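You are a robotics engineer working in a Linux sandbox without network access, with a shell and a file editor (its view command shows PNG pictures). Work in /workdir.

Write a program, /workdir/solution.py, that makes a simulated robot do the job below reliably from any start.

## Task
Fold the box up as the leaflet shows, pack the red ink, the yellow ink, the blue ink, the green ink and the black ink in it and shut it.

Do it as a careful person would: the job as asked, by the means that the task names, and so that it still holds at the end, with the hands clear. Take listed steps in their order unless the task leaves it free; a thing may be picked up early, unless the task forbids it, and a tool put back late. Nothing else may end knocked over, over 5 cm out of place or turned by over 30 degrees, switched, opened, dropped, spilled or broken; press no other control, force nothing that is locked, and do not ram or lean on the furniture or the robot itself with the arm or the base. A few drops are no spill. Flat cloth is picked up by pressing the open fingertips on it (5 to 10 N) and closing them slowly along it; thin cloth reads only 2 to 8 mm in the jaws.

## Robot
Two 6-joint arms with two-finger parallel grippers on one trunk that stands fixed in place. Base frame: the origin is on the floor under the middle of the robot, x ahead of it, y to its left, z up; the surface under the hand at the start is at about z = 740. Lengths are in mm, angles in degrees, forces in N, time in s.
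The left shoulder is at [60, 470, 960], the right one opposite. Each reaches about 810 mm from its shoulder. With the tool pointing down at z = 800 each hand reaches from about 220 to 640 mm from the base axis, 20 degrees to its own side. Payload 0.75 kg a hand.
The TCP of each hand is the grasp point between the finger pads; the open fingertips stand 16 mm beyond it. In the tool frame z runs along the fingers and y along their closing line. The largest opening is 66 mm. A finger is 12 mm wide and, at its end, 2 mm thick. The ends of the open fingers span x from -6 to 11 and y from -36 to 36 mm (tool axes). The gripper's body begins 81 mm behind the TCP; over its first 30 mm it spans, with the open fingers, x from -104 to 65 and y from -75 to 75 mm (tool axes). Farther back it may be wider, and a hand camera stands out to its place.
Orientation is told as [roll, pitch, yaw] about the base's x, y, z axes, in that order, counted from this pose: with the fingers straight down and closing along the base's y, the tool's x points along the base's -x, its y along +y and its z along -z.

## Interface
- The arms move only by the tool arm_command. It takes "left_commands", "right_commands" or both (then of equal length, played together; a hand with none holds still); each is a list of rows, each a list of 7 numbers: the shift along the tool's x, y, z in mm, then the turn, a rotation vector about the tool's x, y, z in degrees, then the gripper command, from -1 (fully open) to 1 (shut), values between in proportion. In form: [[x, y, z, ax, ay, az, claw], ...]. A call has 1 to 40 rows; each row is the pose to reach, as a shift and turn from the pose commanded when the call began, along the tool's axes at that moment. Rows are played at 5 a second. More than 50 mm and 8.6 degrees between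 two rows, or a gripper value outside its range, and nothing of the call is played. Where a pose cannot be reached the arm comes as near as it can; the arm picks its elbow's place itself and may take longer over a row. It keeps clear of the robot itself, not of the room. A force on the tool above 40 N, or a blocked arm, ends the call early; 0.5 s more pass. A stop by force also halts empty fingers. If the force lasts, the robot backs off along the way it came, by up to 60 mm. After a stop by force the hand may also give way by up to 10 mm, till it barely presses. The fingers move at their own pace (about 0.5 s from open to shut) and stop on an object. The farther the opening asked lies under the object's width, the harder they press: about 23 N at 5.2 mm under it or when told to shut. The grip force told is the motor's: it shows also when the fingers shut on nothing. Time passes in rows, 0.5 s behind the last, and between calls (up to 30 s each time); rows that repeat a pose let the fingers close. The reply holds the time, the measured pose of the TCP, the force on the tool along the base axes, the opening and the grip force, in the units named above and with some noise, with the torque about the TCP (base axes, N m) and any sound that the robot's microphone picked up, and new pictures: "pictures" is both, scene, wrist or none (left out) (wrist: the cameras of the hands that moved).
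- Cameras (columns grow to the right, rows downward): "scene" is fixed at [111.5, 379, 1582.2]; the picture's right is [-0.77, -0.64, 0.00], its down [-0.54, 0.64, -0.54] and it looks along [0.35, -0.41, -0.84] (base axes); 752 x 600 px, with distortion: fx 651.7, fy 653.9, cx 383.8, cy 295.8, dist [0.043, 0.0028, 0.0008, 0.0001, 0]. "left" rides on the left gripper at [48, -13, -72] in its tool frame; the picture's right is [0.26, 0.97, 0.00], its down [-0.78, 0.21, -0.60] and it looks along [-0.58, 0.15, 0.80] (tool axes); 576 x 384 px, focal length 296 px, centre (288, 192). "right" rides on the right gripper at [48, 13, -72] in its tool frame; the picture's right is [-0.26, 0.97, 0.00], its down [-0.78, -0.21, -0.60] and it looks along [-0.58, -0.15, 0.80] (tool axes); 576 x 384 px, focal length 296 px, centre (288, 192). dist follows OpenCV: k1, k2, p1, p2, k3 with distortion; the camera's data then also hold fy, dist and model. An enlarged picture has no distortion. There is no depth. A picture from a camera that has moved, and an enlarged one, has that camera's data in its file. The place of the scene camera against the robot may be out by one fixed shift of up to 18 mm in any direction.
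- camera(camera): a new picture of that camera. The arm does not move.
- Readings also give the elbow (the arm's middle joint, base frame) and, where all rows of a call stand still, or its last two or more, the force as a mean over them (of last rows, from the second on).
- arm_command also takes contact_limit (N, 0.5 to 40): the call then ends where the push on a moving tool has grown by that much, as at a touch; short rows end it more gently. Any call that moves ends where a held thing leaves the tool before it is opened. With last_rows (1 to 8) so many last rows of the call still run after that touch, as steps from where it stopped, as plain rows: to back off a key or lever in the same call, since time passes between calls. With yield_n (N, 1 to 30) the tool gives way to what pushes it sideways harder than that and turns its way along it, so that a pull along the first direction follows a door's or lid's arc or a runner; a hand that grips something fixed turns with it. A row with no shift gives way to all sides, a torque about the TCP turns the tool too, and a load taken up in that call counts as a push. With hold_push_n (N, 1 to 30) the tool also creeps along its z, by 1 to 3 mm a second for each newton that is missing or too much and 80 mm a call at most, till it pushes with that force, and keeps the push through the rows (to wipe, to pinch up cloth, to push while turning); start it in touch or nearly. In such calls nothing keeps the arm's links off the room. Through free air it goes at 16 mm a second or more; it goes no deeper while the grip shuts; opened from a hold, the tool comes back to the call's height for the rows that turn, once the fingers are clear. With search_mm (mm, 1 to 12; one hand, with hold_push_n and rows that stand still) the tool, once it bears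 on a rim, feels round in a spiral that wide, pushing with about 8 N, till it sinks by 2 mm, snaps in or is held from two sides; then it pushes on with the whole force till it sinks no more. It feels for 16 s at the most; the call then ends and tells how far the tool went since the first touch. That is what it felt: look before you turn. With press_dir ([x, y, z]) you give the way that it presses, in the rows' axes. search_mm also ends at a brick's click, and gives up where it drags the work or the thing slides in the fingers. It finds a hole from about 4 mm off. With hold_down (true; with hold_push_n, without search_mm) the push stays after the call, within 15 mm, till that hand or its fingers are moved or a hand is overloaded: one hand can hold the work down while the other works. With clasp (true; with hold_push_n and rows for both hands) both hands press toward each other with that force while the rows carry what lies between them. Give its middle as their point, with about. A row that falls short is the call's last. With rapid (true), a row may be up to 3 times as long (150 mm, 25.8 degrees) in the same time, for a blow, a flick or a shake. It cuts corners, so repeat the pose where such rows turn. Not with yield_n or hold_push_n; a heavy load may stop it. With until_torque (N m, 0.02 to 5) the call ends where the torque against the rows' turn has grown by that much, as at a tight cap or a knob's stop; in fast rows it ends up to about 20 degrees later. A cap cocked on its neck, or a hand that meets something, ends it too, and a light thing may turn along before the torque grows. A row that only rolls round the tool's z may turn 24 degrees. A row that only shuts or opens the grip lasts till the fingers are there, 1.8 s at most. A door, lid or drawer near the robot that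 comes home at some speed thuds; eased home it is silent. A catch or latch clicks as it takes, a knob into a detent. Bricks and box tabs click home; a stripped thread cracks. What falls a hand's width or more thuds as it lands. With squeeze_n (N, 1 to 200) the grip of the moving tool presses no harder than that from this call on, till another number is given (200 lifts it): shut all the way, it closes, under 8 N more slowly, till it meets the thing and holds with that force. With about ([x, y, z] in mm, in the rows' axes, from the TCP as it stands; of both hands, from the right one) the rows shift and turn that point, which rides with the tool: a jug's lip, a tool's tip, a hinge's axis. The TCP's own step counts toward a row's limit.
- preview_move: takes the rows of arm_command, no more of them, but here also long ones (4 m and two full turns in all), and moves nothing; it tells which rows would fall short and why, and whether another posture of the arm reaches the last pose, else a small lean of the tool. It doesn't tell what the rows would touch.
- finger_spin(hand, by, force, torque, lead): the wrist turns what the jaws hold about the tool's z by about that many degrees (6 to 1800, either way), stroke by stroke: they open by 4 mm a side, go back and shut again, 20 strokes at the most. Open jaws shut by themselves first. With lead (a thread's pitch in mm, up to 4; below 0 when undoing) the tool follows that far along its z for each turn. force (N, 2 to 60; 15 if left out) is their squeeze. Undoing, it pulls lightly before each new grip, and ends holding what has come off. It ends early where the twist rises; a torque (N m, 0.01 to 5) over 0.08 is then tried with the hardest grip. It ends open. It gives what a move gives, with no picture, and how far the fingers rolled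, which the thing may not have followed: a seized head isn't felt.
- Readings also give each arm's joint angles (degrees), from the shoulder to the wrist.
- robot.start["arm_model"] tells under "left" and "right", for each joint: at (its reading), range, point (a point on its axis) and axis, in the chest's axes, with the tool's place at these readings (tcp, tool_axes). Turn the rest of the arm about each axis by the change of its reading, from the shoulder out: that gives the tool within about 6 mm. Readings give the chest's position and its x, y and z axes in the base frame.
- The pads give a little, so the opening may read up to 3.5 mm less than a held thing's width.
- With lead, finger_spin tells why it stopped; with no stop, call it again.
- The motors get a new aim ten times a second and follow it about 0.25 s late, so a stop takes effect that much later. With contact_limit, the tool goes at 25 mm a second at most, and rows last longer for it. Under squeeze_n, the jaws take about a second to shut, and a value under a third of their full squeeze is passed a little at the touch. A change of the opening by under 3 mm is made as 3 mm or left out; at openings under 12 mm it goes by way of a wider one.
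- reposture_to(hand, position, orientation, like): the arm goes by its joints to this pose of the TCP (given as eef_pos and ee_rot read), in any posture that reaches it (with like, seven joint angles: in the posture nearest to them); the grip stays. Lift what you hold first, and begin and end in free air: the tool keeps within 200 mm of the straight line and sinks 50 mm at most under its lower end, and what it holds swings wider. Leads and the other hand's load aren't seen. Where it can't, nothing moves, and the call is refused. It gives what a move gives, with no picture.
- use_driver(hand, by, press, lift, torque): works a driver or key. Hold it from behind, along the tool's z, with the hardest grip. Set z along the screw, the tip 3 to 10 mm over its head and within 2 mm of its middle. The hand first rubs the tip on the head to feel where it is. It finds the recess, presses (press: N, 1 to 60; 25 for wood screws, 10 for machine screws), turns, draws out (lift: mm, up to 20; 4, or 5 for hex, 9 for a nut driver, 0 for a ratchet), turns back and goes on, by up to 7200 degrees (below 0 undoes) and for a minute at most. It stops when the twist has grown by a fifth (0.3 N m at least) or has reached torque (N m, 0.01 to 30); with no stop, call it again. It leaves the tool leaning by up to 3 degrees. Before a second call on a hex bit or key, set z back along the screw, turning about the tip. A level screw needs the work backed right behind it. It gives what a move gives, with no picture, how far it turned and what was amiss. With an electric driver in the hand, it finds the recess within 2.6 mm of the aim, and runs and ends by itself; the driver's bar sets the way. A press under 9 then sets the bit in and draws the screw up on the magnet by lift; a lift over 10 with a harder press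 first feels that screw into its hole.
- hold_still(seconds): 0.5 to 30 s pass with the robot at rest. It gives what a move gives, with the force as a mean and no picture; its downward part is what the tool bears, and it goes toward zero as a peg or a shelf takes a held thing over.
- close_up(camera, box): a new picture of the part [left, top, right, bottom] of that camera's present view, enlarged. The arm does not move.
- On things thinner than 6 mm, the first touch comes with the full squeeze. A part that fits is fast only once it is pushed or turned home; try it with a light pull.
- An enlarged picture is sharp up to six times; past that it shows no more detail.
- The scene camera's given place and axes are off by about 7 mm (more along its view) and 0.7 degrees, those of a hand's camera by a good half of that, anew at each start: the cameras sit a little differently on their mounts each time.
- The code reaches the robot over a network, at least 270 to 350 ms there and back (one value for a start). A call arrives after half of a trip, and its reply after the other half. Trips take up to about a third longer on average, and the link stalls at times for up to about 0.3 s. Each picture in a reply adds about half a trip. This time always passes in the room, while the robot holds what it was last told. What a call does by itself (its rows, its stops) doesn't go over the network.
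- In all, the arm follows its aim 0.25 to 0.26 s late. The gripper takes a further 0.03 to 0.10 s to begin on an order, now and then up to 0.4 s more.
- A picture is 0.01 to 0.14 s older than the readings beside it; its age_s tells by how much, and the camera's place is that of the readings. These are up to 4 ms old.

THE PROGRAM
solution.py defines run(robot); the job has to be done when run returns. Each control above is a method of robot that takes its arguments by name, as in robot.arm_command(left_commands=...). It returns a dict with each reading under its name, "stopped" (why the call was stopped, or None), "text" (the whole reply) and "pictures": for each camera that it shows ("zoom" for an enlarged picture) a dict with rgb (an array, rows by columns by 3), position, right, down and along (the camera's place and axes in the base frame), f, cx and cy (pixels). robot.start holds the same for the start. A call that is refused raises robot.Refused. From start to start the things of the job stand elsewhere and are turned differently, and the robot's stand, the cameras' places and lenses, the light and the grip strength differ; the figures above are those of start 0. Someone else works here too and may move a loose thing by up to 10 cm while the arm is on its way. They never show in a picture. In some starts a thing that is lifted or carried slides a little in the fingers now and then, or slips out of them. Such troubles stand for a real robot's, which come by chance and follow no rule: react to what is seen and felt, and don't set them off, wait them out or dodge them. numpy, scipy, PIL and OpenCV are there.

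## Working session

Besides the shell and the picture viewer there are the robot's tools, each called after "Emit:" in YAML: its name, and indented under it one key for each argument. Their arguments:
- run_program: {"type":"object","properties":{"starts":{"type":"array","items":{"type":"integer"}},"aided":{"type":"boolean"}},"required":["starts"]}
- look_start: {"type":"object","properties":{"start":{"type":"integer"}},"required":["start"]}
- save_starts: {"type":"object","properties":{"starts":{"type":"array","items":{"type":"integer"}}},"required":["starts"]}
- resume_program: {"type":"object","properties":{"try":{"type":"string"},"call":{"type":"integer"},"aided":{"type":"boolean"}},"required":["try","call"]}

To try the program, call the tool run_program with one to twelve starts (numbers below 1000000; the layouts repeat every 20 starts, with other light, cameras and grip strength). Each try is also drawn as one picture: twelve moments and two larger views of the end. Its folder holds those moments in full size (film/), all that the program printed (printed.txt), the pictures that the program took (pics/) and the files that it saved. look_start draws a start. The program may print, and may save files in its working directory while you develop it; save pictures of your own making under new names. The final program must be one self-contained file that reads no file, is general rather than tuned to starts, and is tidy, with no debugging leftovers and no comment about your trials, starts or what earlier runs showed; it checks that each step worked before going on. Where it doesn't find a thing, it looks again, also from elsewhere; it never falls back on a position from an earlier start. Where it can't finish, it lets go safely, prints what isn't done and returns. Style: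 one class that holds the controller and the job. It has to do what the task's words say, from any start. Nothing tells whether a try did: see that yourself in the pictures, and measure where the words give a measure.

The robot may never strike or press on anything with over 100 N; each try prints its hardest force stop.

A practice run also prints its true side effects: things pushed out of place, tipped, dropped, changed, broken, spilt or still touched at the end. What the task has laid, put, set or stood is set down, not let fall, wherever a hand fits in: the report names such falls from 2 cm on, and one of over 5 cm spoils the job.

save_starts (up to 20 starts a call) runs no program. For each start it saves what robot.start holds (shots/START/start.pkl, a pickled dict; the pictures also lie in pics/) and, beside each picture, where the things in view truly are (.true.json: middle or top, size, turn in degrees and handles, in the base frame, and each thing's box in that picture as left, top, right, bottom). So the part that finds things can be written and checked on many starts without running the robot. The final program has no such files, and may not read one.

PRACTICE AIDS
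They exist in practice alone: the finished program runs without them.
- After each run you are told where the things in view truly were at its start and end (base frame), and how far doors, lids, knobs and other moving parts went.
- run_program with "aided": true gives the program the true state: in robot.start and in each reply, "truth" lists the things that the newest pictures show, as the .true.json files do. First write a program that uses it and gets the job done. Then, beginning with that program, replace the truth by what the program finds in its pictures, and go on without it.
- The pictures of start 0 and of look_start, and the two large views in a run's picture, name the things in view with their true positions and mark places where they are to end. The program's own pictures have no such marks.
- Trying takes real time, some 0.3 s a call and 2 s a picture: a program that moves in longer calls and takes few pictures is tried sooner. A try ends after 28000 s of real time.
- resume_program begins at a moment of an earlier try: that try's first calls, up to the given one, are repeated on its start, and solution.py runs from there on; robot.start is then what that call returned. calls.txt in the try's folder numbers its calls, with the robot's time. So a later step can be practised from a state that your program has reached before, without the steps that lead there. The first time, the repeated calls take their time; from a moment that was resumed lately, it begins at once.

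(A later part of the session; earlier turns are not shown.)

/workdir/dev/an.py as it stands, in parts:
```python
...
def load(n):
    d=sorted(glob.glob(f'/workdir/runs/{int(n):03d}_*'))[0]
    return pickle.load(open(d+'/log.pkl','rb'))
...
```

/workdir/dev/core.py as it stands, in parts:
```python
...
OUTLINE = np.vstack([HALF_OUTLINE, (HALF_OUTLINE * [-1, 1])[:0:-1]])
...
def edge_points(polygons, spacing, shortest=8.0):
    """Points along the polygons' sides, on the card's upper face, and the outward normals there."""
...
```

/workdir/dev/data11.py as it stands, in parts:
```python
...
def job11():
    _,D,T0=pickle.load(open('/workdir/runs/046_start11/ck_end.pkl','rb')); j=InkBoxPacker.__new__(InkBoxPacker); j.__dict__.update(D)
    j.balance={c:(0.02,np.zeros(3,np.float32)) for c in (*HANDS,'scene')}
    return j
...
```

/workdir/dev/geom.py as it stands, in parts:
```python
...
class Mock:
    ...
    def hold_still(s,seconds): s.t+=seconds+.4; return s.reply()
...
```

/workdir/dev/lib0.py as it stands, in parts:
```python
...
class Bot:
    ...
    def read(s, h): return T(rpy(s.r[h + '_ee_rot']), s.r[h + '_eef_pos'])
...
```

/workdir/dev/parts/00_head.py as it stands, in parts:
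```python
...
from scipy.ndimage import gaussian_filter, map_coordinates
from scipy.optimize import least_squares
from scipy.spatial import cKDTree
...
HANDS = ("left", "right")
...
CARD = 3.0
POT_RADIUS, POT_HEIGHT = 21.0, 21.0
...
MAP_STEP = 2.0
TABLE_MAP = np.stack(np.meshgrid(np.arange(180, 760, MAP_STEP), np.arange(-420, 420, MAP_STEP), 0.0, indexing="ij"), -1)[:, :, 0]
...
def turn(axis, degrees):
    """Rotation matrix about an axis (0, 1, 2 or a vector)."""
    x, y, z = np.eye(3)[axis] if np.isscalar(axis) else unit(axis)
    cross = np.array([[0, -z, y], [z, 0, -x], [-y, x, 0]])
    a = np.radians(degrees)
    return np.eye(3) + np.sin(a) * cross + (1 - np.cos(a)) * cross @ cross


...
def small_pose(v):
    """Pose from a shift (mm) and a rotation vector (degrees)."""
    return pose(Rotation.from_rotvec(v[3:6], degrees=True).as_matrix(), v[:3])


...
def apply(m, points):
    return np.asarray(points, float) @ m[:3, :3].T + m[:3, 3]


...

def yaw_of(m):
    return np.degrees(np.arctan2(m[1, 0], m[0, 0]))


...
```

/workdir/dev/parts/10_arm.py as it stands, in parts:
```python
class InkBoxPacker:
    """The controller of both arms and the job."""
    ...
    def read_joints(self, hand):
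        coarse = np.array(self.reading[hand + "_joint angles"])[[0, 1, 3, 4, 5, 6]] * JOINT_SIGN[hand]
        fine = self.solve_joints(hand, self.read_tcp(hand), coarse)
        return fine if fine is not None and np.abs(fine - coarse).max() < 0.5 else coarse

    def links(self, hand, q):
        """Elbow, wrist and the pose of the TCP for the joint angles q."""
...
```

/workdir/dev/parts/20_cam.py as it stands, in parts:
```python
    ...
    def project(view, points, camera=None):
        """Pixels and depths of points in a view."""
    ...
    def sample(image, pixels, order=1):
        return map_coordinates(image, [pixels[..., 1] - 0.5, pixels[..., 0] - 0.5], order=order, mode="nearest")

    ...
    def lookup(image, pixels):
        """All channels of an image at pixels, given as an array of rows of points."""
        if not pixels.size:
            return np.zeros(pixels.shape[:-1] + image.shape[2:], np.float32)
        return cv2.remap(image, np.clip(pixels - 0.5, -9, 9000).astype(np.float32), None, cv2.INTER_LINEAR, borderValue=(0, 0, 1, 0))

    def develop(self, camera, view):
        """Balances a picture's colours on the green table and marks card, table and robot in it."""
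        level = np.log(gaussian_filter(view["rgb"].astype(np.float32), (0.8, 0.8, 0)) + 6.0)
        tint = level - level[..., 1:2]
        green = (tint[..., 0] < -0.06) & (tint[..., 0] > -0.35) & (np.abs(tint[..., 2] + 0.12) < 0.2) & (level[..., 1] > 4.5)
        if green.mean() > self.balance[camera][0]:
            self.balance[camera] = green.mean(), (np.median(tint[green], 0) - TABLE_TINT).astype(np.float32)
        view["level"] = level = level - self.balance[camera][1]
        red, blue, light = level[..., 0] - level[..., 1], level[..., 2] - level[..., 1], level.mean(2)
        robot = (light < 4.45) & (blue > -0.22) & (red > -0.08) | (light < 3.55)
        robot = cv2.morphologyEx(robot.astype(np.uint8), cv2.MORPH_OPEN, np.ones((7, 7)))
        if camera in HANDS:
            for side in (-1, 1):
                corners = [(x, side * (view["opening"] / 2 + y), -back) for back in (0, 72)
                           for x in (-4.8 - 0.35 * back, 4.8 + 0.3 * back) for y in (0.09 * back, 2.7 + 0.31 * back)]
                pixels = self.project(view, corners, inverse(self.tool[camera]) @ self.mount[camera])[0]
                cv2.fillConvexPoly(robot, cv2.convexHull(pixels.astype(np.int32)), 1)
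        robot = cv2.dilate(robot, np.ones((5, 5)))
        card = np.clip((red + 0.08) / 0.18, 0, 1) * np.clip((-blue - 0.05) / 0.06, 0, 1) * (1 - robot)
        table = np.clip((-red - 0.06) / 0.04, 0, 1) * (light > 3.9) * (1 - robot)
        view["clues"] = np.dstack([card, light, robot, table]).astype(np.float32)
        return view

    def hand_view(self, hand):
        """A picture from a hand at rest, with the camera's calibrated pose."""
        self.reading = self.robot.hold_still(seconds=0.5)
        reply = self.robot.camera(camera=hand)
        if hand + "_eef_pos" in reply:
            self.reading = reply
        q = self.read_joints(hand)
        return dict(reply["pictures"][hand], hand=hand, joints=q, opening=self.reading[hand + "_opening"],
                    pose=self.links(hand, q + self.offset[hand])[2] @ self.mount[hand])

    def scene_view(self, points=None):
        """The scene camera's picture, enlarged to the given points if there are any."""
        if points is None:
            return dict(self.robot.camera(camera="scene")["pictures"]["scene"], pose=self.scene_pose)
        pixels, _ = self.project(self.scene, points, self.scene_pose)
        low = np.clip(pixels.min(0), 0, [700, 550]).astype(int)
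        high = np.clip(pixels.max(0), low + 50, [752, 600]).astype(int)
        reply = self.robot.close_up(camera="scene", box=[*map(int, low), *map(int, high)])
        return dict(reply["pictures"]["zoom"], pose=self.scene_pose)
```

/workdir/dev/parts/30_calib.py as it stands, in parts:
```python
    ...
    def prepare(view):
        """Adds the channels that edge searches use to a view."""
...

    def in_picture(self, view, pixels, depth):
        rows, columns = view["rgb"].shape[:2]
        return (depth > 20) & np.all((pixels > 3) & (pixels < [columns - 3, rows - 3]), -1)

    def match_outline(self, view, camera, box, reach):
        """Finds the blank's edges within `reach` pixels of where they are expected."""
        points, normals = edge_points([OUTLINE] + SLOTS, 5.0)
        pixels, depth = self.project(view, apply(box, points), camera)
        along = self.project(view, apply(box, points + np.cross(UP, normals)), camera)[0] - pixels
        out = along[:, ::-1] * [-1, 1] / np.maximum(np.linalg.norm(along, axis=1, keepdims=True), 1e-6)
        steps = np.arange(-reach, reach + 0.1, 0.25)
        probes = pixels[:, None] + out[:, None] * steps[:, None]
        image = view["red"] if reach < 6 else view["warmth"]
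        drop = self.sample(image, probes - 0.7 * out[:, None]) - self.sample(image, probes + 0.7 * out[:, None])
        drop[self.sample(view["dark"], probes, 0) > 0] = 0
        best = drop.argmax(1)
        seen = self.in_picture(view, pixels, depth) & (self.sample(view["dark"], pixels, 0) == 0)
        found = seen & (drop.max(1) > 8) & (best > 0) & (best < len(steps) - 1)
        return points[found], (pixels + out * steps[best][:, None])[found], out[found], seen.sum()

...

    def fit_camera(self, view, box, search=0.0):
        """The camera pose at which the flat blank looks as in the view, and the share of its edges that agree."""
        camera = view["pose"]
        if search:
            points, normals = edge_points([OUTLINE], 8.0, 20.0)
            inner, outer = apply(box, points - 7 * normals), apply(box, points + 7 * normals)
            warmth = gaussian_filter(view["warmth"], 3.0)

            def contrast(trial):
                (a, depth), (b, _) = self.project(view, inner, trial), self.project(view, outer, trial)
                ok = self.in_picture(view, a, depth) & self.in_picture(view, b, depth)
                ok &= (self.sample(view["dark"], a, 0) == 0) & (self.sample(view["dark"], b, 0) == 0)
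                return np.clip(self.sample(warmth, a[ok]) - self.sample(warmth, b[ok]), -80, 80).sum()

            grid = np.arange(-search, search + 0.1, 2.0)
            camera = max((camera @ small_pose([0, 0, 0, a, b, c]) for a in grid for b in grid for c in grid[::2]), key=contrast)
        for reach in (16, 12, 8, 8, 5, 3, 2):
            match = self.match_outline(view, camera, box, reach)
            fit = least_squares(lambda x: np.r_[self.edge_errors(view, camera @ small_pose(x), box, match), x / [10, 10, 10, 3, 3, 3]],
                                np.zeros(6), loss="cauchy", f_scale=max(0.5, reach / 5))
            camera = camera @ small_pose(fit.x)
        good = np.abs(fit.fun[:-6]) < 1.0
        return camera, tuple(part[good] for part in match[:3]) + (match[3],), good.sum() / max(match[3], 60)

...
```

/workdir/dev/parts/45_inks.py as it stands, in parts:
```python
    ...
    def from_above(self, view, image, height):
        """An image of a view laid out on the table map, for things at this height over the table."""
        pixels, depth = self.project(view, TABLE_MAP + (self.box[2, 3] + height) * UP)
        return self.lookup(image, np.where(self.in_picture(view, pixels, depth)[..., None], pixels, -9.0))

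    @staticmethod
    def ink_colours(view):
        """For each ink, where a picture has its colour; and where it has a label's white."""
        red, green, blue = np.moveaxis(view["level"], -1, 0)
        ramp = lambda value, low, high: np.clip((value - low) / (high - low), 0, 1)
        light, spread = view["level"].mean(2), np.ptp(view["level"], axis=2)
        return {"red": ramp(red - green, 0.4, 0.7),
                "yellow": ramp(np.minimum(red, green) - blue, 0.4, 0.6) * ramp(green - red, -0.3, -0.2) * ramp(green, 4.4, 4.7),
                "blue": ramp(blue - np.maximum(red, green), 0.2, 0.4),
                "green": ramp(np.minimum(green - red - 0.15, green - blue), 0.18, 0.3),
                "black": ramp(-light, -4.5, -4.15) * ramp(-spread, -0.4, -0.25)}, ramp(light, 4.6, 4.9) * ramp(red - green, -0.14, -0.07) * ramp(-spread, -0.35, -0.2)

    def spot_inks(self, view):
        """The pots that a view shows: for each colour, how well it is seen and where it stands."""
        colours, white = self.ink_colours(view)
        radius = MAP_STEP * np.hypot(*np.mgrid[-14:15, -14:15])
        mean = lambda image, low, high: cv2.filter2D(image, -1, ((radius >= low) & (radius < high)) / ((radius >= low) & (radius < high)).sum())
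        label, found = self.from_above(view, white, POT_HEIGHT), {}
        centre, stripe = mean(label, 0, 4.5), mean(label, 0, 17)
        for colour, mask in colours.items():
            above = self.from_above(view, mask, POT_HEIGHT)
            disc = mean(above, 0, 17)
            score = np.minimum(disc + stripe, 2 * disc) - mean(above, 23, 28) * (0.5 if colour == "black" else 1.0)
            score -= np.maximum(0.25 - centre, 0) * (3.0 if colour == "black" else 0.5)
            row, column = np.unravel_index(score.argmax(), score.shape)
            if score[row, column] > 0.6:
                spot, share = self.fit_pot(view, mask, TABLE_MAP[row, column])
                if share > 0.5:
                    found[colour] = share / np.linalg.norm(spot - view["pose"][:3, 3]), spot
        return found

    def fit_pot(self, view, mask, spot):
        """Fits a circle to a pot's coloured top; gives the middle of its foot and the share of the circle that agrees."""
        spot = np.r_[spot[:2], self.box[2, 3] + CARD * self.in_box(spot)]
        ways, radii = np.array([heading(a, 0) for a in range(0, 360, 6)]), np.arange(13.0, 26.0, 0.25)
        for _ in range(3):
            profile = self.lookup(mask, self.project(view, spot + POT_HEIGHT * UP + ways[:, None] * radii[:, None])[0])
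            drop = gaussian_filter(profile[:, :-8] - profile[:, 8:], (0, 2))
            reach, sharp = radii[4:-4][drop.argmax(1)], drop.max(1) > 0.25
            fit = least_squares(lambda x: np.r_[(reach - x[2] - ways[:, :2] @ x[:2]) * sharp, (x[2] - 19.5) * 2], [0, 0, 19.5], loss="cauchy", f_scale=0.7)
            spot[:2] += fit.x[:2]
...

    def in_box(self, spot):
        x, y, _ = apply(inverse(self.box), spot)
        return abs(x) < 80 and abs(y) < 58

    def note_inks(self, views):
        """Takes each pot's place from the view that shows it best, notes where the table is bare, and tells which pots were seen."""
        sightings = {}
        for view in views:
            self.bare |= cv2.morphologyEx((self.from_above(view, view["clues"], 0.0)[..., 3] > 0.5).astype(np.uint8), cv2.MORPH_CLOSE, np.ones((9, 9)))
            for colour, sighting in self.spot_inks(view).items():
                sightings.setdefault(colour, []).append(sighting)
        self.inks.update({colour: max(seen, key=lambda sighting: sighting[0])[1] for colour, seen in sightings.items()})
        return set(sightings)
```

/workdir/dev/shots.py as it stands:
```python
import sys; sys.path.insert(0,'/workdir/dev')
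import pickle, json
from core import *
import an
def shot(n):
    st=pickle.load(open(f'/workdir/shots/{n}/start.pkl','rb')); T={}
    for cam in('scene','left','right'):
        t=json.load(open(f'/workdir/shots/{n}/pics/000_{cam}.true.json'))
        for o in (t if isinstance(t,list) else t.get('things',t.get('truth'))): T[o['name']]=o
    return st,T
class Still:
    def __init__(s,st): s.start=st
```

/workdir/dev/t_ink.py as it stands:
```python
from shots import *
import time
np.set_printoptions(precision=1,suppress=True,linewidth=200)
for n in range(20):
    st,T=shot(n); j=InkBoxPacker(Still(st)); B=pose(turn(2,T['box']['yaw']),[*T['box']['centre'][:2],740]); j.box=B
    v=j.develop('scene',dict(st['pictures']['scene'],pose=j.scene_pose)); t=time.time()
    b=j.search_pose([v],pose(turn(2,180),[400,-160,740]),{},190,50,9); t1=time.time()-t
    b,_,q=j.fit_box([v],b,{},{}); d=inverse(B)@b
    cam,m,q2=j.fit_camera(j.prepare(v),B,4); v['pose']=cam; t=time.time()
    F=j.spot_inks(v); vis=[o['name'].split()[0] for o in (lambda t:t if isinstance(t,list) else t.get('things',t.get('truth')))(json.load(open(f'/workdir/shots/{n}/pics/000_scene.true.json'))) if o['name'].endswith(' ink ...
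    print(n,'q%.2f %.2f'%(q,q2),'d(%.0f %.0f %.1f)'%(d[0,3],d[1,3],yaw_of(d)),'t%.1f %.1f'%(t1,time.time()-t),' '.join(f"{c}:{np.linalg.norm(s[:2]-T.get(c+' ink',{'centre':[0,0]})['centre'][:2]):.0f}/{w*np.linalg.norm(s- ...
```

View /workdir/v.png

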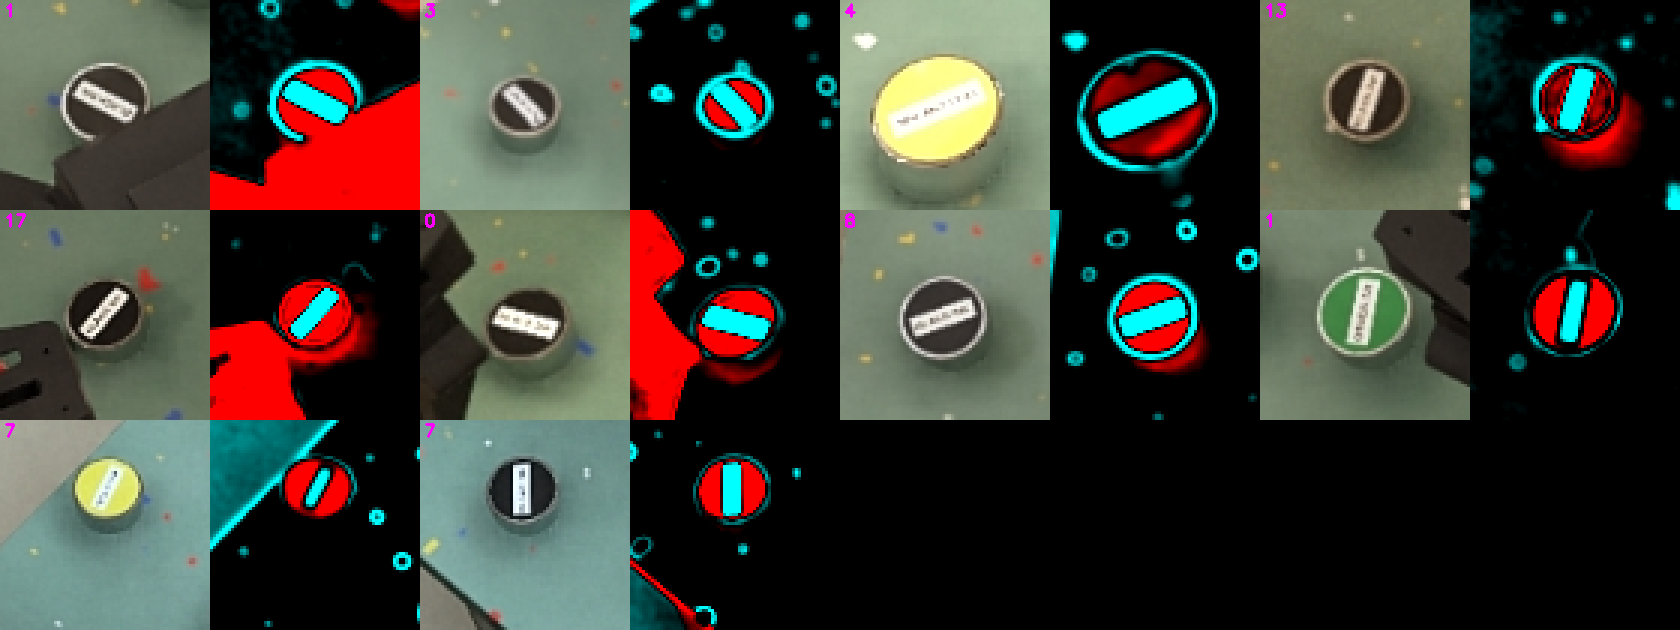

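```bash
cd /workdir/dev; python - <<'EOF'
p='/workdir/dev/parts/45_inks.py'; s=open(p).read()
a=s.index('    @staticmethod\n    def ink_colours'); b=s.index('    def in_box')
s=s[:a]+'''    @staticmethod
    def ink_colours(view):
        """For each ink, how much each pixel has its colour."""
        red, green, blue = np.moveaxis(view["level"], -1, 0)
        return {"red": ramp(red - green, 0.3, 0.55),
                "yellow": ramp(np.minimum(red, green) - blue, 0.25, 0.4) * ramp(green - red, -0.17, -0.1) * ramp(green, 4.4, 4.7),
                "blue": ramp(blue - np.maximum(red, green), 0.15, 0.3),
                "green": ramp(np.minimum(green - red - 0.15, green - blue), 0.12, 0.25),
                "black": ramp(view["level"].max(2), 4.85, 4.5) * ramp(np.ptp(view["level"], axis=2), 0.55, 0.4)}

    def spot_inks(self, view):
        """The pots that a view shows, as a pale label between two patches of colour: their distances and places."""
        pale = view["level"].min(2)
        above = self.from_above(view, pale, POT_HEIGHT)
        colours = {colour: self.from_above(view, mask, POT_HEIGHT) for colour, mask in self.ink_colours(view).items()}
        x, y = MAP_STEP * np.mgrid[-9:10, -9:10]
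        mean = lambda image, kernel: cv2.filter2D(image, -1, kernel / kernel.sum())
        scores = {colour: np.zeros_like(above) for colour in colours}
        for angle in np.radians(np.arange(0, 180, 15)):
            across = x * np.cos(angle) + y * np.sin(angle)
            bar, flanks = (np.abs(across) < 4) & (np.hypot(x, y) < 15), [(side * across > 7) & (np.hypot(x, y) < 17) for side in (-1, 1)]
            contrast = np.clip(mean(above, bar) - np.maximum(*[mean(above, flank) for flank in flanks]), 0, 2)
            for colour, image in colours.items():
                scores[colour] = np.maximum(scores[colour], np.sqrt(contrast) * ramp(np.minimum(*[mean(image, flank) for flank in flanks]), 0.4, 0.9))
        found = {}
        for colour, score in scores.items():
            for _ in range(3):
                row, column = np.unravel_index(score.argmax(), score.shape)
                spot = self.fit_label(view, pale, TABLE_MAP[row, column]) if score[row, column] > 0.35 else None
                if spot is not None:
                    found[colour] = np.linalg.norm(spot - view["pose"][:3, 3]), spot
                    break
                score[max(row - 8, 0):row + 9, max(column - 8, 0):column + 9] = 0
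        return found

    def fit_label(self, view, pale, spot):
        """The middle of a pot's foot from the label on its top, or None if no whole label lies there."""
        spot = np.r_[spot[:2], self.box[2, 3] + CARD * self.in_box(spot)]
        patch = np.stack([*np.mgrid[-20:20.1:0.5, -20:20.1:0.5], np.full((81, 81), POT_HEIGHT)], -1)
        radius = np.hypot(patch[..., 0], patch[..., 1])
        for _ in range(3):
            image = np.exp(self.lookup(pale, self.project(view, spot + patch)[0]))
            bright = (image > np.percentile(image[radius < 16], [30, 85]).mean()) & (radius < 18.5)
            bright = cv2.morphologyEx(cv2.morphologyEx(bright.astype(np.uint8), cv2.MORPH_CLOSE, np.ones((9, 9))), cv2.MORPH_OPEN, np.ones((7, 7)))
            points = patch[bright > 0, :2]
            if len(points) < 200:
                return None
            spot[:2] += points.mean(0)
        width, length = np.sqrt(12 * np.linalg.eigvalsh(np.cov(points.T)))
        self.dbg = width, length
        return spot if 7.5 < width < 15.0 and 27.0 < length < 38.0 else None

'''+s[b:]
s=s.replace('max(seen, key=lambda sighting: sighting[0])[1]','min(seen, key=lambda sighting: sighting[0])[1]').replace("from the view that shows it best","from the nearest view that shows it")
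open(p,'w').write(s)
p='/workdir/dev/parts/00_head.py'; s=open(p).read()
s=s.replace('''def yaw_of(m):''','''def ramp(value, low, high):
    return np.clip((value - low) / (high - low), 0, 1)


def yaw_of(m):''')
open(p,'w').write(s)
p='/workdir/dev/parts/20_cam.py'; s=open(p).read()
s=s.replace('np.clip((red + 0.08) / 0.18, 0, 1) * np.clip((-blue - 0.05) / 0.06, 0, 1)','ramp(red, -0.08, 0.1) * ramp(blue, -0.05, -0.11)').replace('np.clip((-red - 0.06) / 0.04, 0, 1)','ramp(red, -0.06, -0.1)')
s=s.replace('''        return dict(reply["pictures"][hand], hand=hand, joints=q, opening=self.reading[hand + "_opening"],
                    pose=self.links(hand, q + self.offset[hand])[2] @ self.mount[hand])''','''        return self.develop(hand, dict(reply["pictures"][hand], hand=hand, joints=q, opening=self.reading[hand + "_opening"],
                                       pose=self.links(hand, q + self.offset[hand])[2] @ self.mount[hand]))''')
s=s.replace('''        self.reading = self.robot.hold_still(seconds=0.5)
        reply = self.robot.camera(camera=hand)''','''        reply = self.robot.camera(camera=hand)''')
s=s.replace('''return dict(self.robot.camera(camera="scene")["pictures"]["scene"], pose=self.scene_pose)''','''return self.develop("scene", dict(self.robot.camera(camera="scene")["pictures"]["scene"], pose=self.scene_pose))''')
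s=s.replace('''return dict(reply["pictures"]["zoom"], pose=self.scene_pose)''','''return self.develop("scene", dict(reply["pictures"]["zoom"], pose=self.scene_pose))''')
s+='''
    def in_picture(self, view, pixels, depth):
        rows, columns = view["rgb"].shape[:2]
        return (depth > 20) & np.all((pixels > 3) & (pixels < [columns - 3, rows - 3]), -1)
'''
open(p,'w').write(s)

p='/workdir/dev/parts/30_calib.py'; s=open(p).read()
a=s.index('    @staticmethod\n    def prepare'); b=s.index('    def match_outline')
s=s[:a]+s[b:]
s=s.replace('''        image = view["red"] if reach < 6 else view["warmth"]
        drop = self.sample(image, probes - 0.7 * out[:, None]) - self.sample(image, probes + 0.7 * out[:, None])
        drop[self.sample(view["dark"], probes, 0) > 0] = 0
''','''        image = np.exp(view["level"][..., 0]) if reach < 6 else 300.0 * (view["level"][..., 0] - view["level"][..., 1])
        drop = self.sample(image, probes - 0.7 * out[:, None]) - self.sample(image, probes + 0.7 * out[:, None])
        drop[self.lookup(view["clues"], probes)[..., 2] > 0] = 0
''').replace('''(self.sample(view["dark"], pixels, 0) == 0)''','''(self.lookup(view["clues"], pixels[None])[0, :, 2] == 0)''')
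a=s.index('        camera = view["pose"]\n        if search'); b=s.index('        for reach in (16')
s=s[:a]+'''        points, normals = edge_points([OUTLINE], 8.0, 20.0)
        probes = apply(box, [points - 7 * normals, points + 7 * normals])
        cardness = gaussian_filter(view["clues"][..., 0] - view["clues"][..., 3], 3.0)

        def contrast(trial):
            pixels, depth = self.project(view, probes, trial)
            inner, outer = self.lookup(cardness, pixels)
            return (inner - outer)[self.in_picture(view, pixels, depth).all(0)].sum()

        grid = np.linspace(-search, search, 15)
        camera = max((view["pose"] @ small_pose([0, 0, 0, a, b, c]) for a in grid for b in grid for c in grid[1::3]), key=contrast)
'''+s[b:]
s=s.replace('def fit_camera(self, view, box, search=0.0):','def fit_camera(self, view, box, search):')
open(p,'w').write(s)
s=open('t_ink.py').read().replace('j.prepare(v),B,4','v,B,3').replace("/{w*np.linalg.norm(s-cam[:3,3]):.2f}","").replace("'MISSED'","np.array(j.dbg),'MISSED'")
open('t_ink.py','w').write(s)
EOF
python build.py; python t_ink.py; python -c "
from data11 import *
j=job11(); j.bare=0; L=an.load(45); T={}
for e in L:
    for t in e.get('truth') or []: T[t['name']]=t
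    if 'left_eef_pos' in e: j.reading=e
    if e['call'] not in('camera','close_up'): continue
    for c,p in e['pictures'].items():
        if c in HANDS:
            q=j.read_joints(c); v=j.develop(c,dict(p,hand=c,opening=j.reading[c+'_opening'],pose=j.links(c,q+j.offset[c])[2]@j.mount[c]))
        else: v=j.develop('scene',dict(p,pose=pickle.load(open('/tmp/cases11.pkl','rb'))[1]))
        F=j.spot_inks(v); print(e['n'],c,{k:(s[:2]-apply(j.fix,T[k+' ink']['centre'])[:2]).round(1).tolist() for k,(w,s) in F.items()},np.array(getattr(j,'dbg',0)))
"
```

```text
0 q0.76 0.99 d(-9 -0 -0.5) t0.9 0.9 red:3 yellow:2 blue:3 green:3 black:3 [10.6 31.3] MISSED []
1 q0.75 0.99 d(-4 26 0.1) t0.7 0.8 red:1 yellow:4 black:3 [10.2 30.7] MISSED ['blue', 'green']
2 q0.60 1.00 d(-9 12 -0.6) t0.7 0.9 red:3 yellow:2 green:2 black:1 [ 9.7 30.5] MISSED ['blue']
3 q0.79 0.99 d(-13 9 0.4) t0.7 0.8 yellow:3 blue:4 black:326 [ 8.  29.6] MISSED ['red', 'green']
4 q0.65 1.00 d(-5 3 0.2) t0.6 0.8 red:2 yellow:3 blue:2 green:2 black:2 [10.  30.5] MISSED []
5 q0.82 1.00 d(4 -8 -0.2) t0.7 0.9 red:2 yellow:1 blue:2 green:2 [ 7.8 39.7] MISSED ['black']
6 q0.86 1.00 d(-6 -9 -0.0) t0.7 0.9 red:2 blue:10 green:3 black:2 [10. 30.] MISSED ['yellow']
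7 q0.72 1.00 d(-16 -10 -0.2) t0.7 0.9 red:2 yellow:4 green:4 black:2 [ 9.8 30. ] MISSED ['blue']
8 q0.75 1.00 d(-1 1 -0.4) t0.7 0.9 red:1 blue:0 green:0 [ 8.3 40.1] MISSED ['yellow', 'black']
9 q0.50 0.99 d(8 14 0.2) t0.7 0.9 red:2 yellow:2 blue:2 green:2 black:2 [ 9.7 30.3] MISSED []
10 q0.83 0.99 d(3 -18 -0.5) t0.7 0.9 red:2 blue:2 green:1 black:2 [10.3 30.5] MISSED ['yellow']
11 q0.59 0.99 d(5 -15 -0.3) t0.6 0.9 red:1 yellow:2 blue:1 [ 7.1 33.5] MISSED ['green']
12 q0.88 1.00 d(-12 -3 -0.1) t0.7 0.9 red:2 blue:2 green:2 black:264 [ 8.9 36.3] MISSED ['yellow']
13 q0.65 0.99 d(-3 -12 0.4) t0.7 0.9 yellow:2 blue:2 green:2 [10.2 39.2] MISSED ['red', 'black']
14 q0.58 1.00 d(-4 11 -0.6) t0.7 0.9 red:2 yellow:4 blue:2 green:2 black:2 [ 9.9 30.2] MISSED []
15 q0.72 0.99 d(-5 10 -0.4) t0.7 0.9 red:2 yellow:1 blue:2 green:2 black:2 [10.5 30.6] MISSED []
16 q0.62 0.98 d(6 -6 -0.4) t0.7 0.9 red:2 yellow:2 blue:2 green:2 black:2 [10.8 31. ] MISSED []
17 q0.63 1.00 d(12 -1 -0.6) t0.7 0.9 blue:1 green:2 black:2 [10.  30.3] MISSED ['red', 'yellow']
18 q0.61 1.00 d(6 -19 0.1) t0.7 0.9 red:1 yellow:2 black:1 [10.5 30.8] MISSED ['blue', 'green']
19 q0.81 1.00 d(4 -14 -0.3) t0.8 0.9 yellow:6 blue:5 green:7 black:3 [10.4 30.6] MISSED ['red']
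367 left {'blue': [-0.2, -0.2], 'black': [-53.3, 41.3]} [ 8.5 35.2]
368 right {'black': [-49.8, -67.6]} [ 8.1 35.7]
369 zoom {'green': [-1.6, 1.3], 'black': [-167.9, -256.0]} [ 8.7 33.2]
371 scene {'red': [234.0, 205.3], 'green': [-1.7, 1.4], 'black': [-172.4, -253.1]} [ 8.9 34.1]
375 left {'red': [0.6, 1.0], 'blue': [0.4, 0.2], 'black': [132.1, -16.2]} [11.1 36.4]
376 scene {'yellow': [-1.4, 0.8]} [17.1 31.4]
386 left {'blue': [0.6, 0.7], 'black': [-0.0, 0.0]} [ 9.2 28.2]
387 scene {'red': [-0.2, -0.4], 'yellow': [-1.1, 1.2]} [11.3 19.7]
397 left {'green': [0.2, 0.5], 'black': [19.0, 103.9]} [10.4 36.9]
398 scene {'red': [-0.1, -0.3], 'yellow': [-1.1, 1.2], 'green': [-1.6, 1.1], 'black': [-89.2, 102.1]} [ 7.9 35.1]
408 left {'black': [22.0, -82.9]} [11.1 35.5]
409 scene {'red': [-0.1, -0.2], 'yellow': [-1.7, -0.5], 'blue': [-0.3, 2.5], 'green': [0.0, 0.3], 'black': [-197.0, -0.6]} [ 8.5 32.4]
419 left {'black': [0.7, 1.8]} [ 9.7 30.1]
420 scene {'red': [0.5, -0.1], 'yellow': [0.1, 0.3], 'blue': [0.1, 0.6], 'green': [-0.2, -0.1]} [17.6 33.1]
430 left {'red': [0.4, -0.1], 'yellow': [-0.0, -2.2], 'blue': [0.8, -0.8]} [14.7 23.6]
431 right {'red': [0.4, -0.1], 'green': [1.0, -0.9], 'black': [177.5, 195.3]} [10.4 35.4]
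432 zoom {'red': [0.1, 0.4], 'blue': [0.3, 0.4], 'green': [0.0, 0.0], 'black': [0.0, -0.1]} [10.1 30.1]
434 left {'red': [0.2, -0.3], 'yellow': [-0.2, -2.3], 'blue': [0.6, -0.8], 'black': [0.5, -0.9]} [10.8 31.2]
435 scene {'red': [-0.0, 0.7], 'blue': [0.2, 0.6], 'green': [-0.2, -0.1], 'black': [0.3, 0.2]} [10.8 30.5]
```

```bash
cd /workdir/dev; python - <<'EOF'
p='/workdir/dev/parts/45_inks.py'; s=open(p).read()
a=s.index('    def spot_inks'); b=s.index('    def in_box')
s=s[:a]+'''    def spot_inks(self, view):
        """The pots that a view shows, as a pale label on a coloured disc: how far each is from the camera, and its place."""
        pale = view["level"].min(2)
        above, found = self.from_above(view, pale, POT_HEIGHT), {}
        x, y = MAP_STEP * np.mgrid[-14:15, -14:15]
        radius, angles, contrasts = np.hypot(x, y), np.radians(np.arange(0, 180, 15)), []
        mean = lambda image, kernel: cv2.filter2D(image, -1, kernel / kernel.sum())
        for angle in angles:
            across = x * np.cos(angle) + y * np.sin(angle)
            flanks = [mean(above, (side * across > 7) & (radius < 17)) for side in (-1, 1)]
            contrasts.append(mean(above, (np.abs(across) < 4) & (radius < 15)) - np.maximum(*flanks))
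        for colour, mask in self.ink_colours(view).items():
            disc = self.from_above(view, mask, POT_HEIGHT)
            score = np.sqrt(np.clip(np.max(contrasts, 0), 0, 1)) * (mean(disc, radius < 18) - 0.5 * mean(disc, (radius > 22) & (radius < 28)))
            for _ in range(4):
                row, column = np.unravel_index(score.argmax(), score.shape)
                if score[row, column] < 0.12:
                    break
                spot = self.fit_pot(view, pale, mask, TABLE_MAP[row, column], angles[np.argmax([c[row, column] for c in contrasts])])
                if spot is not None:
                    found[colour] = np.linalg.norm(spot - view["pose"][:3, 3]), spot
                    break
                score[max(row - 8, 0):row + 9, max(column - 8, 0):column + 9] = 0
        return found

    def fit_pot(self, view, pale, mask, spot, angle):
        """The middle of a pot's foot from the label and the disc on its top, or None if no pot is there."""
        spot = np.r_[spot[:2], self.box[2, 3] + CARD * self.in_box(spot)]
        top = np.stack([*np.mgrid[-25:26, -25:26], np.full((51, 51), POT_HEIGHT)], -1)
        radius, blur = np.hypot(top[..., 0], top[..., 1]), 0.4 + np.linalg.norm(spot - view["pose"][:3, 3]) / view["f"]
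        label = ramp(np.abs(top[..., 0]) - 5.0, blur, -blur) * ramp(np.abs(top[..., 1]) - 15.2, blur, -blur)
        disc, image = ramp(radius - 19.5, blur, -blur) * (1 - label), np.dstack([np.exp(pale), mask])

        def likeness(x):
            seen = self.lookup(image, self.project(view, spot + [x[0], x[1], 0] + top @ turn(2, x[2]).T)[0])
            return correlation(seen[radius < 18, 0], label[radius < 18]), correlation(seen[radius < 25, 1], disc[radius < 25])

        start = np.array([0.0, 0.0, np.degrees(angle)])
        fit = minimize(lambda x: -sum(likeness(x)), start, method="Nelder-Mead",
                       options=dict(initial_simplex=np.vstack([start, start + np.diag([2, 2, 6])]), xatol=0.2, fatol=0.003))
        self.dbg = likeness(fit.x)
        if getattr(self, "verbose", 0): print("     ", (spot + [*fit.x[:2], 0]).round(), np.round(self.dbg, 2).tolist())
        return spot + [*fit.x[:2], 0] if likeness(fit.x)[0] > 0.75 and likeness(fit.x)[1] > 0.55 else None

'''+s[b:]
open(p,'w').write(s)
p='/workdir/dev/parts/00_head.py'; s=open(p).read()
s=s.replace('''def yaw_of(m):''','''def correlation(a, b):
    a, b = a - a.mean(), b - b.mean()
    return a @ b / np.sqrt((a @ a) * (b @ b) + 1e-9)


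def yaw_of(m):''').replace('import least_squares','import least_squares, minimize')
open(p,'w').write(s)
s=open('t_ink.py').read().replace("np.array(j.dbg),","")
open('t_ink.py','w').write(s)
EOF
cat > t_ink2.py <<'EOF'
from data11 import *
j=job11(); j.bare=0; L=an.load(45); T={}; j.verbose=len(sys.argv)>1
for e in L:
    for t in e.get('truth') or []: T[t['name']]=t
    if 'left_eef_pos' in e: j.reading=e
    if e['call'] not in('camera','close_up'): continue
    for c,p in e['pictures'].items():
        if c in HANDS:
            q=j.read_joints(c); v=j.develop(c,dict(p,hand=c,opening=j.reading[c+'_opening'],pose=j.links(c,q+j.offset[c])[2]@j.mount[c]))
        else: v=j.develop('scene',dict(p,pose=pickle.load(open('/tmp/cases11.pkl','rb'))[1]))
        F=j.spot_inks(v); print(e['n'],c,{k:(s[:2]-apply(j.fix,T[k+' ink']['centre'])[:2]).round(1).tolist() for k,(w,s) in F.items()})
EOF
python build.py; python t_ink.py; python t_ink2.py
```

```text
0 q0.76 0.99 d(-9 -0 -0.5) t0.9 0.5 red:3 yellow:3 blue:3 green:3 MISSED ['black']
1 q0.75 0.99 d(-4 26 0.1) t0.7 0.4 red:1 yellow:4 blue:1 green:3 black:3 MISSED []
2 q0.60 1.00 d(-9 12 -0.6) t0.7 0.5 red:3 yellow:2 green:2 black:1 MISSED ['blue']
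3 q0.79 0.99 d(-13 9 0.4) t0.7 0.4 yellow:2 blue:1 black:2 MISSED ['red', 'green']
4 q0.65 1.00 d(-5 3 0.2) t0.6 0.4 red:2 yellow:3 blue:2 green:2 black:2 MISSED []
5 q0.82 1.00 d(4 -8 -0.2) t0.6 0.5 red:2 yellow:1 blue:1 green:2 MISSED ['black']
6 q0.86 1.00 d(-6 -9 -0.0) t0.7 0.5 red:2 yellow:2 blue:3 green:3 MISSED ['black']
7 q0.72 1.00 d(-16 -10 -0.2) t0.7 0.4 red:2 yellow:3 green:4 black:2 MISSED ['blue']
8 q0.75 1.00 d(-1 1 -0.4) t0.7 0.4 red:1 yellow:1 blue:0 green:0 black:1 MISSED []
9 q0.50 0.99 d(8 14 0.2) t0.9 0.4 red:2 yellow:2 blue:2 green:2 black:2 MISSED []
10 q0.83 0.99 d(3 -18 -0.5) t0.7 0.5 red:1 blue:2 green:1 black:1 MISSED ['yellow']
11 q0.59 0.99 d(5 -15 -0.3) t0.7 0.4 red:1 yellow:2 blue:1 MISSED ['green']
12 q0.88 1.00 d(-12 -3 -0.1) t0.7 0.4 red:2 blue:2 green:2 MISSED ['yellow', 'black']
13 q0.65 0.99 d(-3 -12 0.4) t0.7 0.4 red:2 yellow:2 blue:2 green:2 MISSED ['black']
14 q0.58 1.00 d(-4 11 -0.6) t0.7 0.4 red:3 yellow:3 blue:2 green:2 black:2 MISSED []
15 q0.72 0.99 d(-5 10 -0.4) t0.7 0.5 red:2 blue:2 green:2 black:2 MISSED ['yellow']
16 q0.62 0.98 d(6 -6 -0.4) t0.7 0.4 red:2 yellow:2 blue:1 green:2 MISSED ['black']
17 q0.63 1.00 d(12 -1 -0.6) t0.7 0.5 blue:1 green:2 MISSED ['red', 'yellow', 'black']
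18 q0.61 1.00 d(6 -19 0.1) t0.6 0.4 red:1 yellow:3 black:1 MISSED ['blue', 'green']
19 q0.81 1.00 d(4 -14 -0.3) t0.8 0.4 red:4 yellow:4 blue:4 green:5 black:3 MISSED []
367 left {'yellow': [1.7, -0.1], 'blue': [-0.1, -0.2]}
368 right {'red': [0.9, -1.2]}
369 zoom {'green': [-1.6, 1.3]}
371 scene {'green': [-1.7, 1.1], 'black': [-0.6, 2.2]}
375 left {'red': [0.5, 1.2], 'blue': [0.4, 0.4]}
376 scene {'yellow': [-1.3, 1.2]}
386 left {'blue': [0.6, 0.9]}
387 scene {'red': [-0.3, 0.1], 'yellow': [-1.2, 1.3]}
397 left {'green': [0.2, 0.6], 'black': [-0.2, 1.0]}
398 scene {'red': [-0.3, -0.0], 'yellow': [-1.2, 1.3], 'blue': [-0.2, 0.0], 'green': [-1.6, 0.8]}
408 left {}
409 scene {'red': [-0.2, 0.1], 'yellow': [-1.3, 0.5], 'blue': [-0.2, 0.0], 'green': [-0.1, 0.4]}
419 left {'black': [0.8, 1.7]}
420 scene {'red': [0.4, -0.2], 'yellow': [0.1, 0.4], 'blue': [0.2, 0.2], 'green': [-0.2, 0.0]}
430 left {'red': [0.3, -0.1], 'yellow': [0.8, -1.8], 'blue': [1.0, -1.0], 'green': [0.3, -1.7], 'black': [0.8, -0.4]}
431 right {'red': [0.7, 0.5], 'green': [1.0, -0.7], 'black': [0.6, -1.0]}
432 zoom {'red': [0.1, 0.4], 'yellow': [-1.1, -0.7], 'blue': [0.4, 0.3], 'green': [0.0, -0.1], 'black': [0.1, -0.0]}
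434 left {'red': [0.2, 0.0], 'yellow': [0.6, -1.9], 'blue': [0.8, -1.1], 'green': [0.2, -1.8], 'black': [0.7, -0.3]}
435 scene {'red': [-0.2, 0.5], 'yellow': [-1.9, -1.1], 'blue': [0.2, 0.3], 'green': [-0.2, -0.1], 'black': [0.0, 0.2]}
```

```bash
cd /workdir/dev; python -c "
from shots import *
np.set_printoptions(precision=2,suppress=True,linewidth=200)
for n,c in ((0,'black'),(13,'black'),(16,'black'),(17,'black'),(15,'yellow'),(17,'yellow'),(6,'black')):
    st,T=shot(n); j=InkBoxPacker(Still(st)); B=pose(turn(2,T['box']['yaw']),[*T['box']['centre'][:2],740]); j.box=B
    v=j.develop('scene',dict(st['pictures']['scene'],pose=j.scene_pose))
    v['pose']=j.fit_camera(v,B,3)[0]; j.verbose=1
    p=np.array(T[c+' ink']['centre']); print(n,c,p); col=j.ink_colours
    j.ink_colours=lambda v:{c:col(v)[c]}
    j.spot_inks(v); px=j.project(v,p+[[0,0,10],[0,12,10],[12,0,10],[8,8,10],[8,-8,10]])[0].astype(int); print(np.exp(v['level'][px[:,1],px[:,0]]).round().tolist())
"; python t_ink2.py v | grep -B14 '^386'
```

```text
0 black [619. 200. 750.]
      [ 406. -430.  740.] [0.93, 0.33]
      [306. 384. 740.] [0.5, 0.34]
      [705. 236. 740.] [0.71, 0.14]
      [682. 238. 740.] [0.78, 0.11]
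[[227.0, 233.0, 252.0], [46.0, 42.0, 37.0], [56.0, 53.0, 49.0], [228.0, 230.0, 241.0], [42.0, 37.0, 34.0]]
13 black [347.  57. 750.]
      [393. 187. 740.] [0.74, 0.39]
      [ 559. -221.  740.] [0.62, 0.1]
      [ 489. -276.  740.] [0.6, 0.2]
      [394. 202. 740.] [0.73, 0.3]
[[197.0, 192.0, 190.0], [50.0, 43.0, 36.0], [174.0, 169.0, 164.0], [53.0, 46.0, 39.0], [49.0, 42.0, 35.0]]
16 black [349. 105. 750.]
      [492. 280. 740.] [0.8, 0.47]
      [492. 293. 740.] [0.84, 0.42]
      [ 557. -255.  740.] [0.83, 0.28]
      [491. 269. 740.] [0.79, 0.48]
[[179.0, 183.0, 188.0], [34.0, 30.0, 25.0], [58.0, 54.0, 55.0], [34.0, 30.0, 26.0], [195.0, 198.0, 203.0]]
17 black [537. -29. 750.]
      [392. 339. 740.] [0.46, 0.36]
      [ 521. -368.  740.] [0.65, 0.29]
      [ 561. -348.  740.] [0.9, 0.38]
      [ 561. -374.  740.] [0.93, 0.32]
[[207.0, 208.0, 211.0], [155.0, 155.0, 156.0], [34.0, 30.0, 27.0], [32.0, 28.0, 26.0], [198.0, 197.0, 198.0]]
15 yellow [436. -38. 750.]
      [435. -37. 740.] [0.96, 0.54]
      [436. -37. 740.] [0.96, 0.55]
      [435. -37. 740.] [0.96, 0.54]
[[218.0, 209.0, 190.0], [243.0, 211.0, 24.0], [235.0, 223.0, 186.0], [241.0, 211.0, 41.0], [240.0, 212.0, 58.0]]
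17 yellow [382.  56. 750.]
      [384.  57. 740.] [0.95, 0.16]
[[218.0, 209.0, 188.0], [211.0, 174.0, 17.0], [132.0, 124.0, 114.0], [206.0, 171.0, 31.0], [213.0, 178.0, 19.0]]
6 black [572. 141. 750.]
      [373. 318. 740.] [0.78, 0.31]
      [428. 220. 740.] [0.74, 0.27]
      [574. 140. 740.] [0.99, 0.41]
      [403. 224. 740.] [0.93, 0.33]
[[196.0, 193.0, 197.0], [41.0, 37.0, 34.0], [31.0, 27.0, 23.0], [32.0, 27.0, 24.0], [199.0, 197.0, 201.0]]
      [416. 117. 740.] [0.43, 0.47]
      [625. 314. 740.] [0.12, 0.31]
      [640. 321. 740.] [0.76, 0.32]
      [326. 203. 740.] [0.96, 0.83]
      [435. 257. 740.] [0.7, 0.37]
      [580. 313. 740.] [0.9, -0.13]
      [604. 306. 740.] [0.89, -0.13]
      [562. 161. 740.] [0.44, 0.06]
376 scene {'yellow': [-1.3, 1.2]}
      [514.  72. 740.] [0.98, 0.98]
      [573. 158. 740.] [0.89, 0.51]
      [542. 146. 740.] [0.04, 0.2]
      [ 494. -139.  740.] [0.72, 0.12]
      [730. 148. 740.] [0.23, 0.08]
386 left {'blue': [0.6, 0.9]}
```

```bash
cd /workdir/dev; python - <<'EOF'
p='/workdir/dev/parts/45_inks.py'; s=open(p).read()
s=s.replace('''ramp(np.minimum(red, green) - blue, 0.25, 0.4) * ramp(green - red, -0.17, -0.1) * ramp(green, 4.4, 4.7)''','''ramp(np.minimum(red, green) - blue, 0.33, 0.65) * ramp(green - red, -0.3, -0.22) * ramp(green, 4.5, 4.8)''')
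s=s.replace('''ramp(view["level"].max(2), 4.85, 4.5) * ramp(np.ptp(view["level"], axis=2), 0.55, 0.4)''','''ramp(green, 4.75, 4.25) * ramp(red - green, -0.1, -0.04) * ramp(np.ptp(view["level"], axis=2), 0.5, 0.38)''')
s=s.replace('''        for colour, mask in self.ink_colours(view).items():
            disc = self.from_above(view, mask, POT_HEIGHT)
            score = np.sqrt(np.clip(np.max(contrasts, 0), 0, 1)) * (mean(disc, radius < 18) - 0.5 * mean(disc, (radius > 22) & (radius < 28)))
''','''        around = mean(self.from_above(view, view["clues"][..., 0] + view["clues"][..., 3], POT_HEIGHT), (radius > 22) & (radius < 28))
        for colour, mask in self.ink_colours(view).items():
            disc = self.from_above(view, mask, POT_HEIGHT)
            score = mean(disc, radius < 18) - 0.5 * mean(disc, (radius > 22) & (radius < 28))
            score *= np.sqrt(np.clip(np.max(contrasts, 0), 0, 1)) * (0.2 + around)
''').replace('score[row, column] < 0.12','score[row, column] < 0.06').replace("> 0.75 and likeness(fit.x)[1] > 0.55","> 0.85 and likeness(fit.x)[1] > 0.6")
open(p,'w').write(s)
EOF
python build.py; python t_ink.py | cut -d' ' -f1,9-; python t_ink2.py v | awk '/^      /{ if ($NF+0>0.45) print; next} {print}' | cut -c1-150 | tail -75
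```

```text
0 red:3 yellow:3 blue:3 green:3 black:3 MISSED []
1 red:1 yellow:4 blue:1 green:3 black:3 MISSED []
2 red:3 yellow:2 green:2 black:1 MISSED ['blue']
3 yellow:2 blue:1 black:1 MISSED ['red', 'green']
4 red:2 yellow:3 blue:2 green:2 black:2 MISSED []
5 red:2 yellow:1 blue:1 green:2 MISSED ['black']
6 red:2 yellow:2 green:3 black:2 MISSED ['blue']
7 red:2 yellow:3 green:4 black:2 MISSED ['blue']
8 red:1 yellow:1 blue:0 green:0 black:1 MISSED []
9 red:2 yellow:2 blue:2 green:2 black:2 MISSED []
10 red:1 yellow:1 blue:2 green:1 black:2 MISSED []
11 red:1 yellow:2 blue:1 MISSED ['green']
12 red:2 blue:2 green:2 MISSED ['yellow', 'black']
13 red:2 yellow:2 blue:2 green:2 black:3 MISSED []
14 red:3 yellow:3 blue:2 green:2 black:2 MISSED []
15 red:2 yellow:2 blue:2 green:2 black:2 MISSED []
16 red:2 yellow:2 blue:1 green:2 black:2 MISSED []
17 yellow:2 blue:1 green:2 black:1 MISSED ['red']
18 red:1 yellow:3 black:1 MISSED ['blue', 'green']
19 red:4 yellow:4 blue:4 green:5 black:3 MISSED []
      [ 398. -123.  743.] [0.51, 0.54]
369 zoom {'green': [-1.6, 1.3]}
      [ 309. -149.  740.] [0.01, 0.47]
      [401. 199. 740.] [0.97, 0.93]
      [572. 159. 740.] [0.97, 0.85]
371 scene {'green': [-1.7, 1.1], 'black': [-0.6, 2.3]}
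      [419. 115. 740.] [0.98, 0.99]
      [514.  71. 740.] [0.96, 0.97]
375 left {'red': [0.5, 1.2], 'blue': [0.4, 0.4]}
      [416. 117. 740.] [0.43, 0.47]
      [416. 117. 740.] [0.43, 0.46]
      [326. 203. 740.] [0.96, 0.94]
376 scene {'yellow': [-1.3, 1.2]}
      [514.  72. 740.] [0.98, 0.98]
      [573. 158. 740.] [0.89, 0.65]
386 left {'blue': [0.6, 0.9], 'black': [0.6, 0.9]}
      [324. -98. 743.] [0.97, 0.93]
      [326. 203. 740.] [0.97, 0.95]
387 scene {'red': [-0.3, 0.1], 'yellow': [-1.3, 1.2]}
      [403. 199. 740.] [0.98, 0.94]
      [572. 158. 740.] [0.97, 0.88]
397 left {'green': [0.2, 0.6], 'black': [-0.5, 1.0]}
      [324. -98. 743.] [0.97, 0.94]
      [326. 203. 740.] [0.97, 0.95]
      [ 408. -100.  743.] [0.97, 0.97]
      [401. 199. 740.] [0.96, 0.75]
398 scene {'red': [-0.3, -0.0], 'yellow': [-1.2, 1.3], 'blue': [-0.2, 0.0], 'green': [-1.6, 0.8]}
      [ 321. -108.  743.] [0.74, 0.59]
      [ 322. -119.  740.] [0.74, 0.61]
      [ 409. -111.  743.] [0.66, 0.66]
408 left {}
      [324. -98. 743.] [0.97, 0.93]
      [261. 211. 740.] [0.94, 0.96]
      [ 408. -100.  743.] [0.97, 0.97]
      [323. -42. 743.] [0.97, 0.89]
      [573. 159. 740.] [0.89, 0.51]
      [376. 133. 740.] [0.77, 0.52]
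      [388. 136. 740.] [0.84, 0.54]
409 scene {'red': [-0.2, 0.1], 'yellow': [-1.2, 0.6], 'blue': [-0.2, 0.0], 'green': [-0.1, 0.4]}
      [573. 159. 740.] [0.98, 0.94]
419 left {'black': [0.6, 1.8]}
      [324. -97. 743.] [0.97, 0.93]
      [409. -45. 743.] [0.96, 0.8]
      [ 408. -100.  743.] [0.97, 0.98]
      [324. -42. 743.] [0.97, 0.9]
420 scene {'red': [0.4, -0.2], 'yellow': [0.1, 0.1], 'blue': [0.2, 0.2], 'green': [-0.2, 0.0]}
      [ 321. -100.  743.] [0.97, 0.78]
      [409. -47. 743.] [0.91, 0.71]
      [ 409. -101.  743.] [0.96, 0.94]
      [325. -43. 743.] [0.86, 0.68]
      [367. -74. 743.] [0.97, 0.85]
430 left {'red': [0.3, -0.1], 'yellow': [0.7, -2.2], 'blue': [1.0, -1.0], 'green': [0.3, -1.7], 'black': [0.8, -0.4]}
      [321. -99. 743.] [0.96, 0.92]
      [325. -42. 743.] [0.96, 0.85]
      [367. -74. 743.] [0.95, 0.71]
431 right {'red': [0.7, 0.5], 'green': [1.0, -0.7], 'black': [0.6, -0.9]}
      [321. -99. 743.] [0.98, 0.96]
      [407. -46. 743.] [0.84, 0.84]
      [407. -46. 743.] [0.84, 0.84]
      [ 408. -100.  743.] [0.97, 0.99]
      [324. -42. 743.] [0.98, 0.98]
      [367. -73. 743.] [0.98, 0.95]
432 zoom {'red': [0.1, 0.4], 'blue': [0.4, 0.3], 'green': [0.0, -0.1], 'black': [0.1, -0.1]}
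      [ 321. -100.  743.] [0.97, 0.78]
      [409. -47. 743.] [0.92, 0.71]
      [ 409. -101.  743.] [0.96, 0.93]
      [325. -43. 743.] [0.86, 0.68]
      [367. -74. 743.] [0.97, 0.88]
434 left {'red': [0.2, -0.0], 'yellow': [0.6, -2.2], 'blue': [0.8, -1.1], 'green': [0.2, -1.8], 'black': [0.7, -0.4]}
      [321. -99. 743.] [0.97, 0.92]
      [406. -47. 743.] [0.88, 0.75]
      [ 408. -100.  743.] [0.97, 0.97]
      [324. -42. 743.] [0.97, 0.9]
      [367. -73. 743.] [0.97, 0.84]
435 scene {'red': [-0.2, 0.5], 'yellow': [-2.2, -1.5], 'blue': [0.2, 0.3], 'green': [-0.2, -0.1], 'black': [0.1, 0.2]}
```

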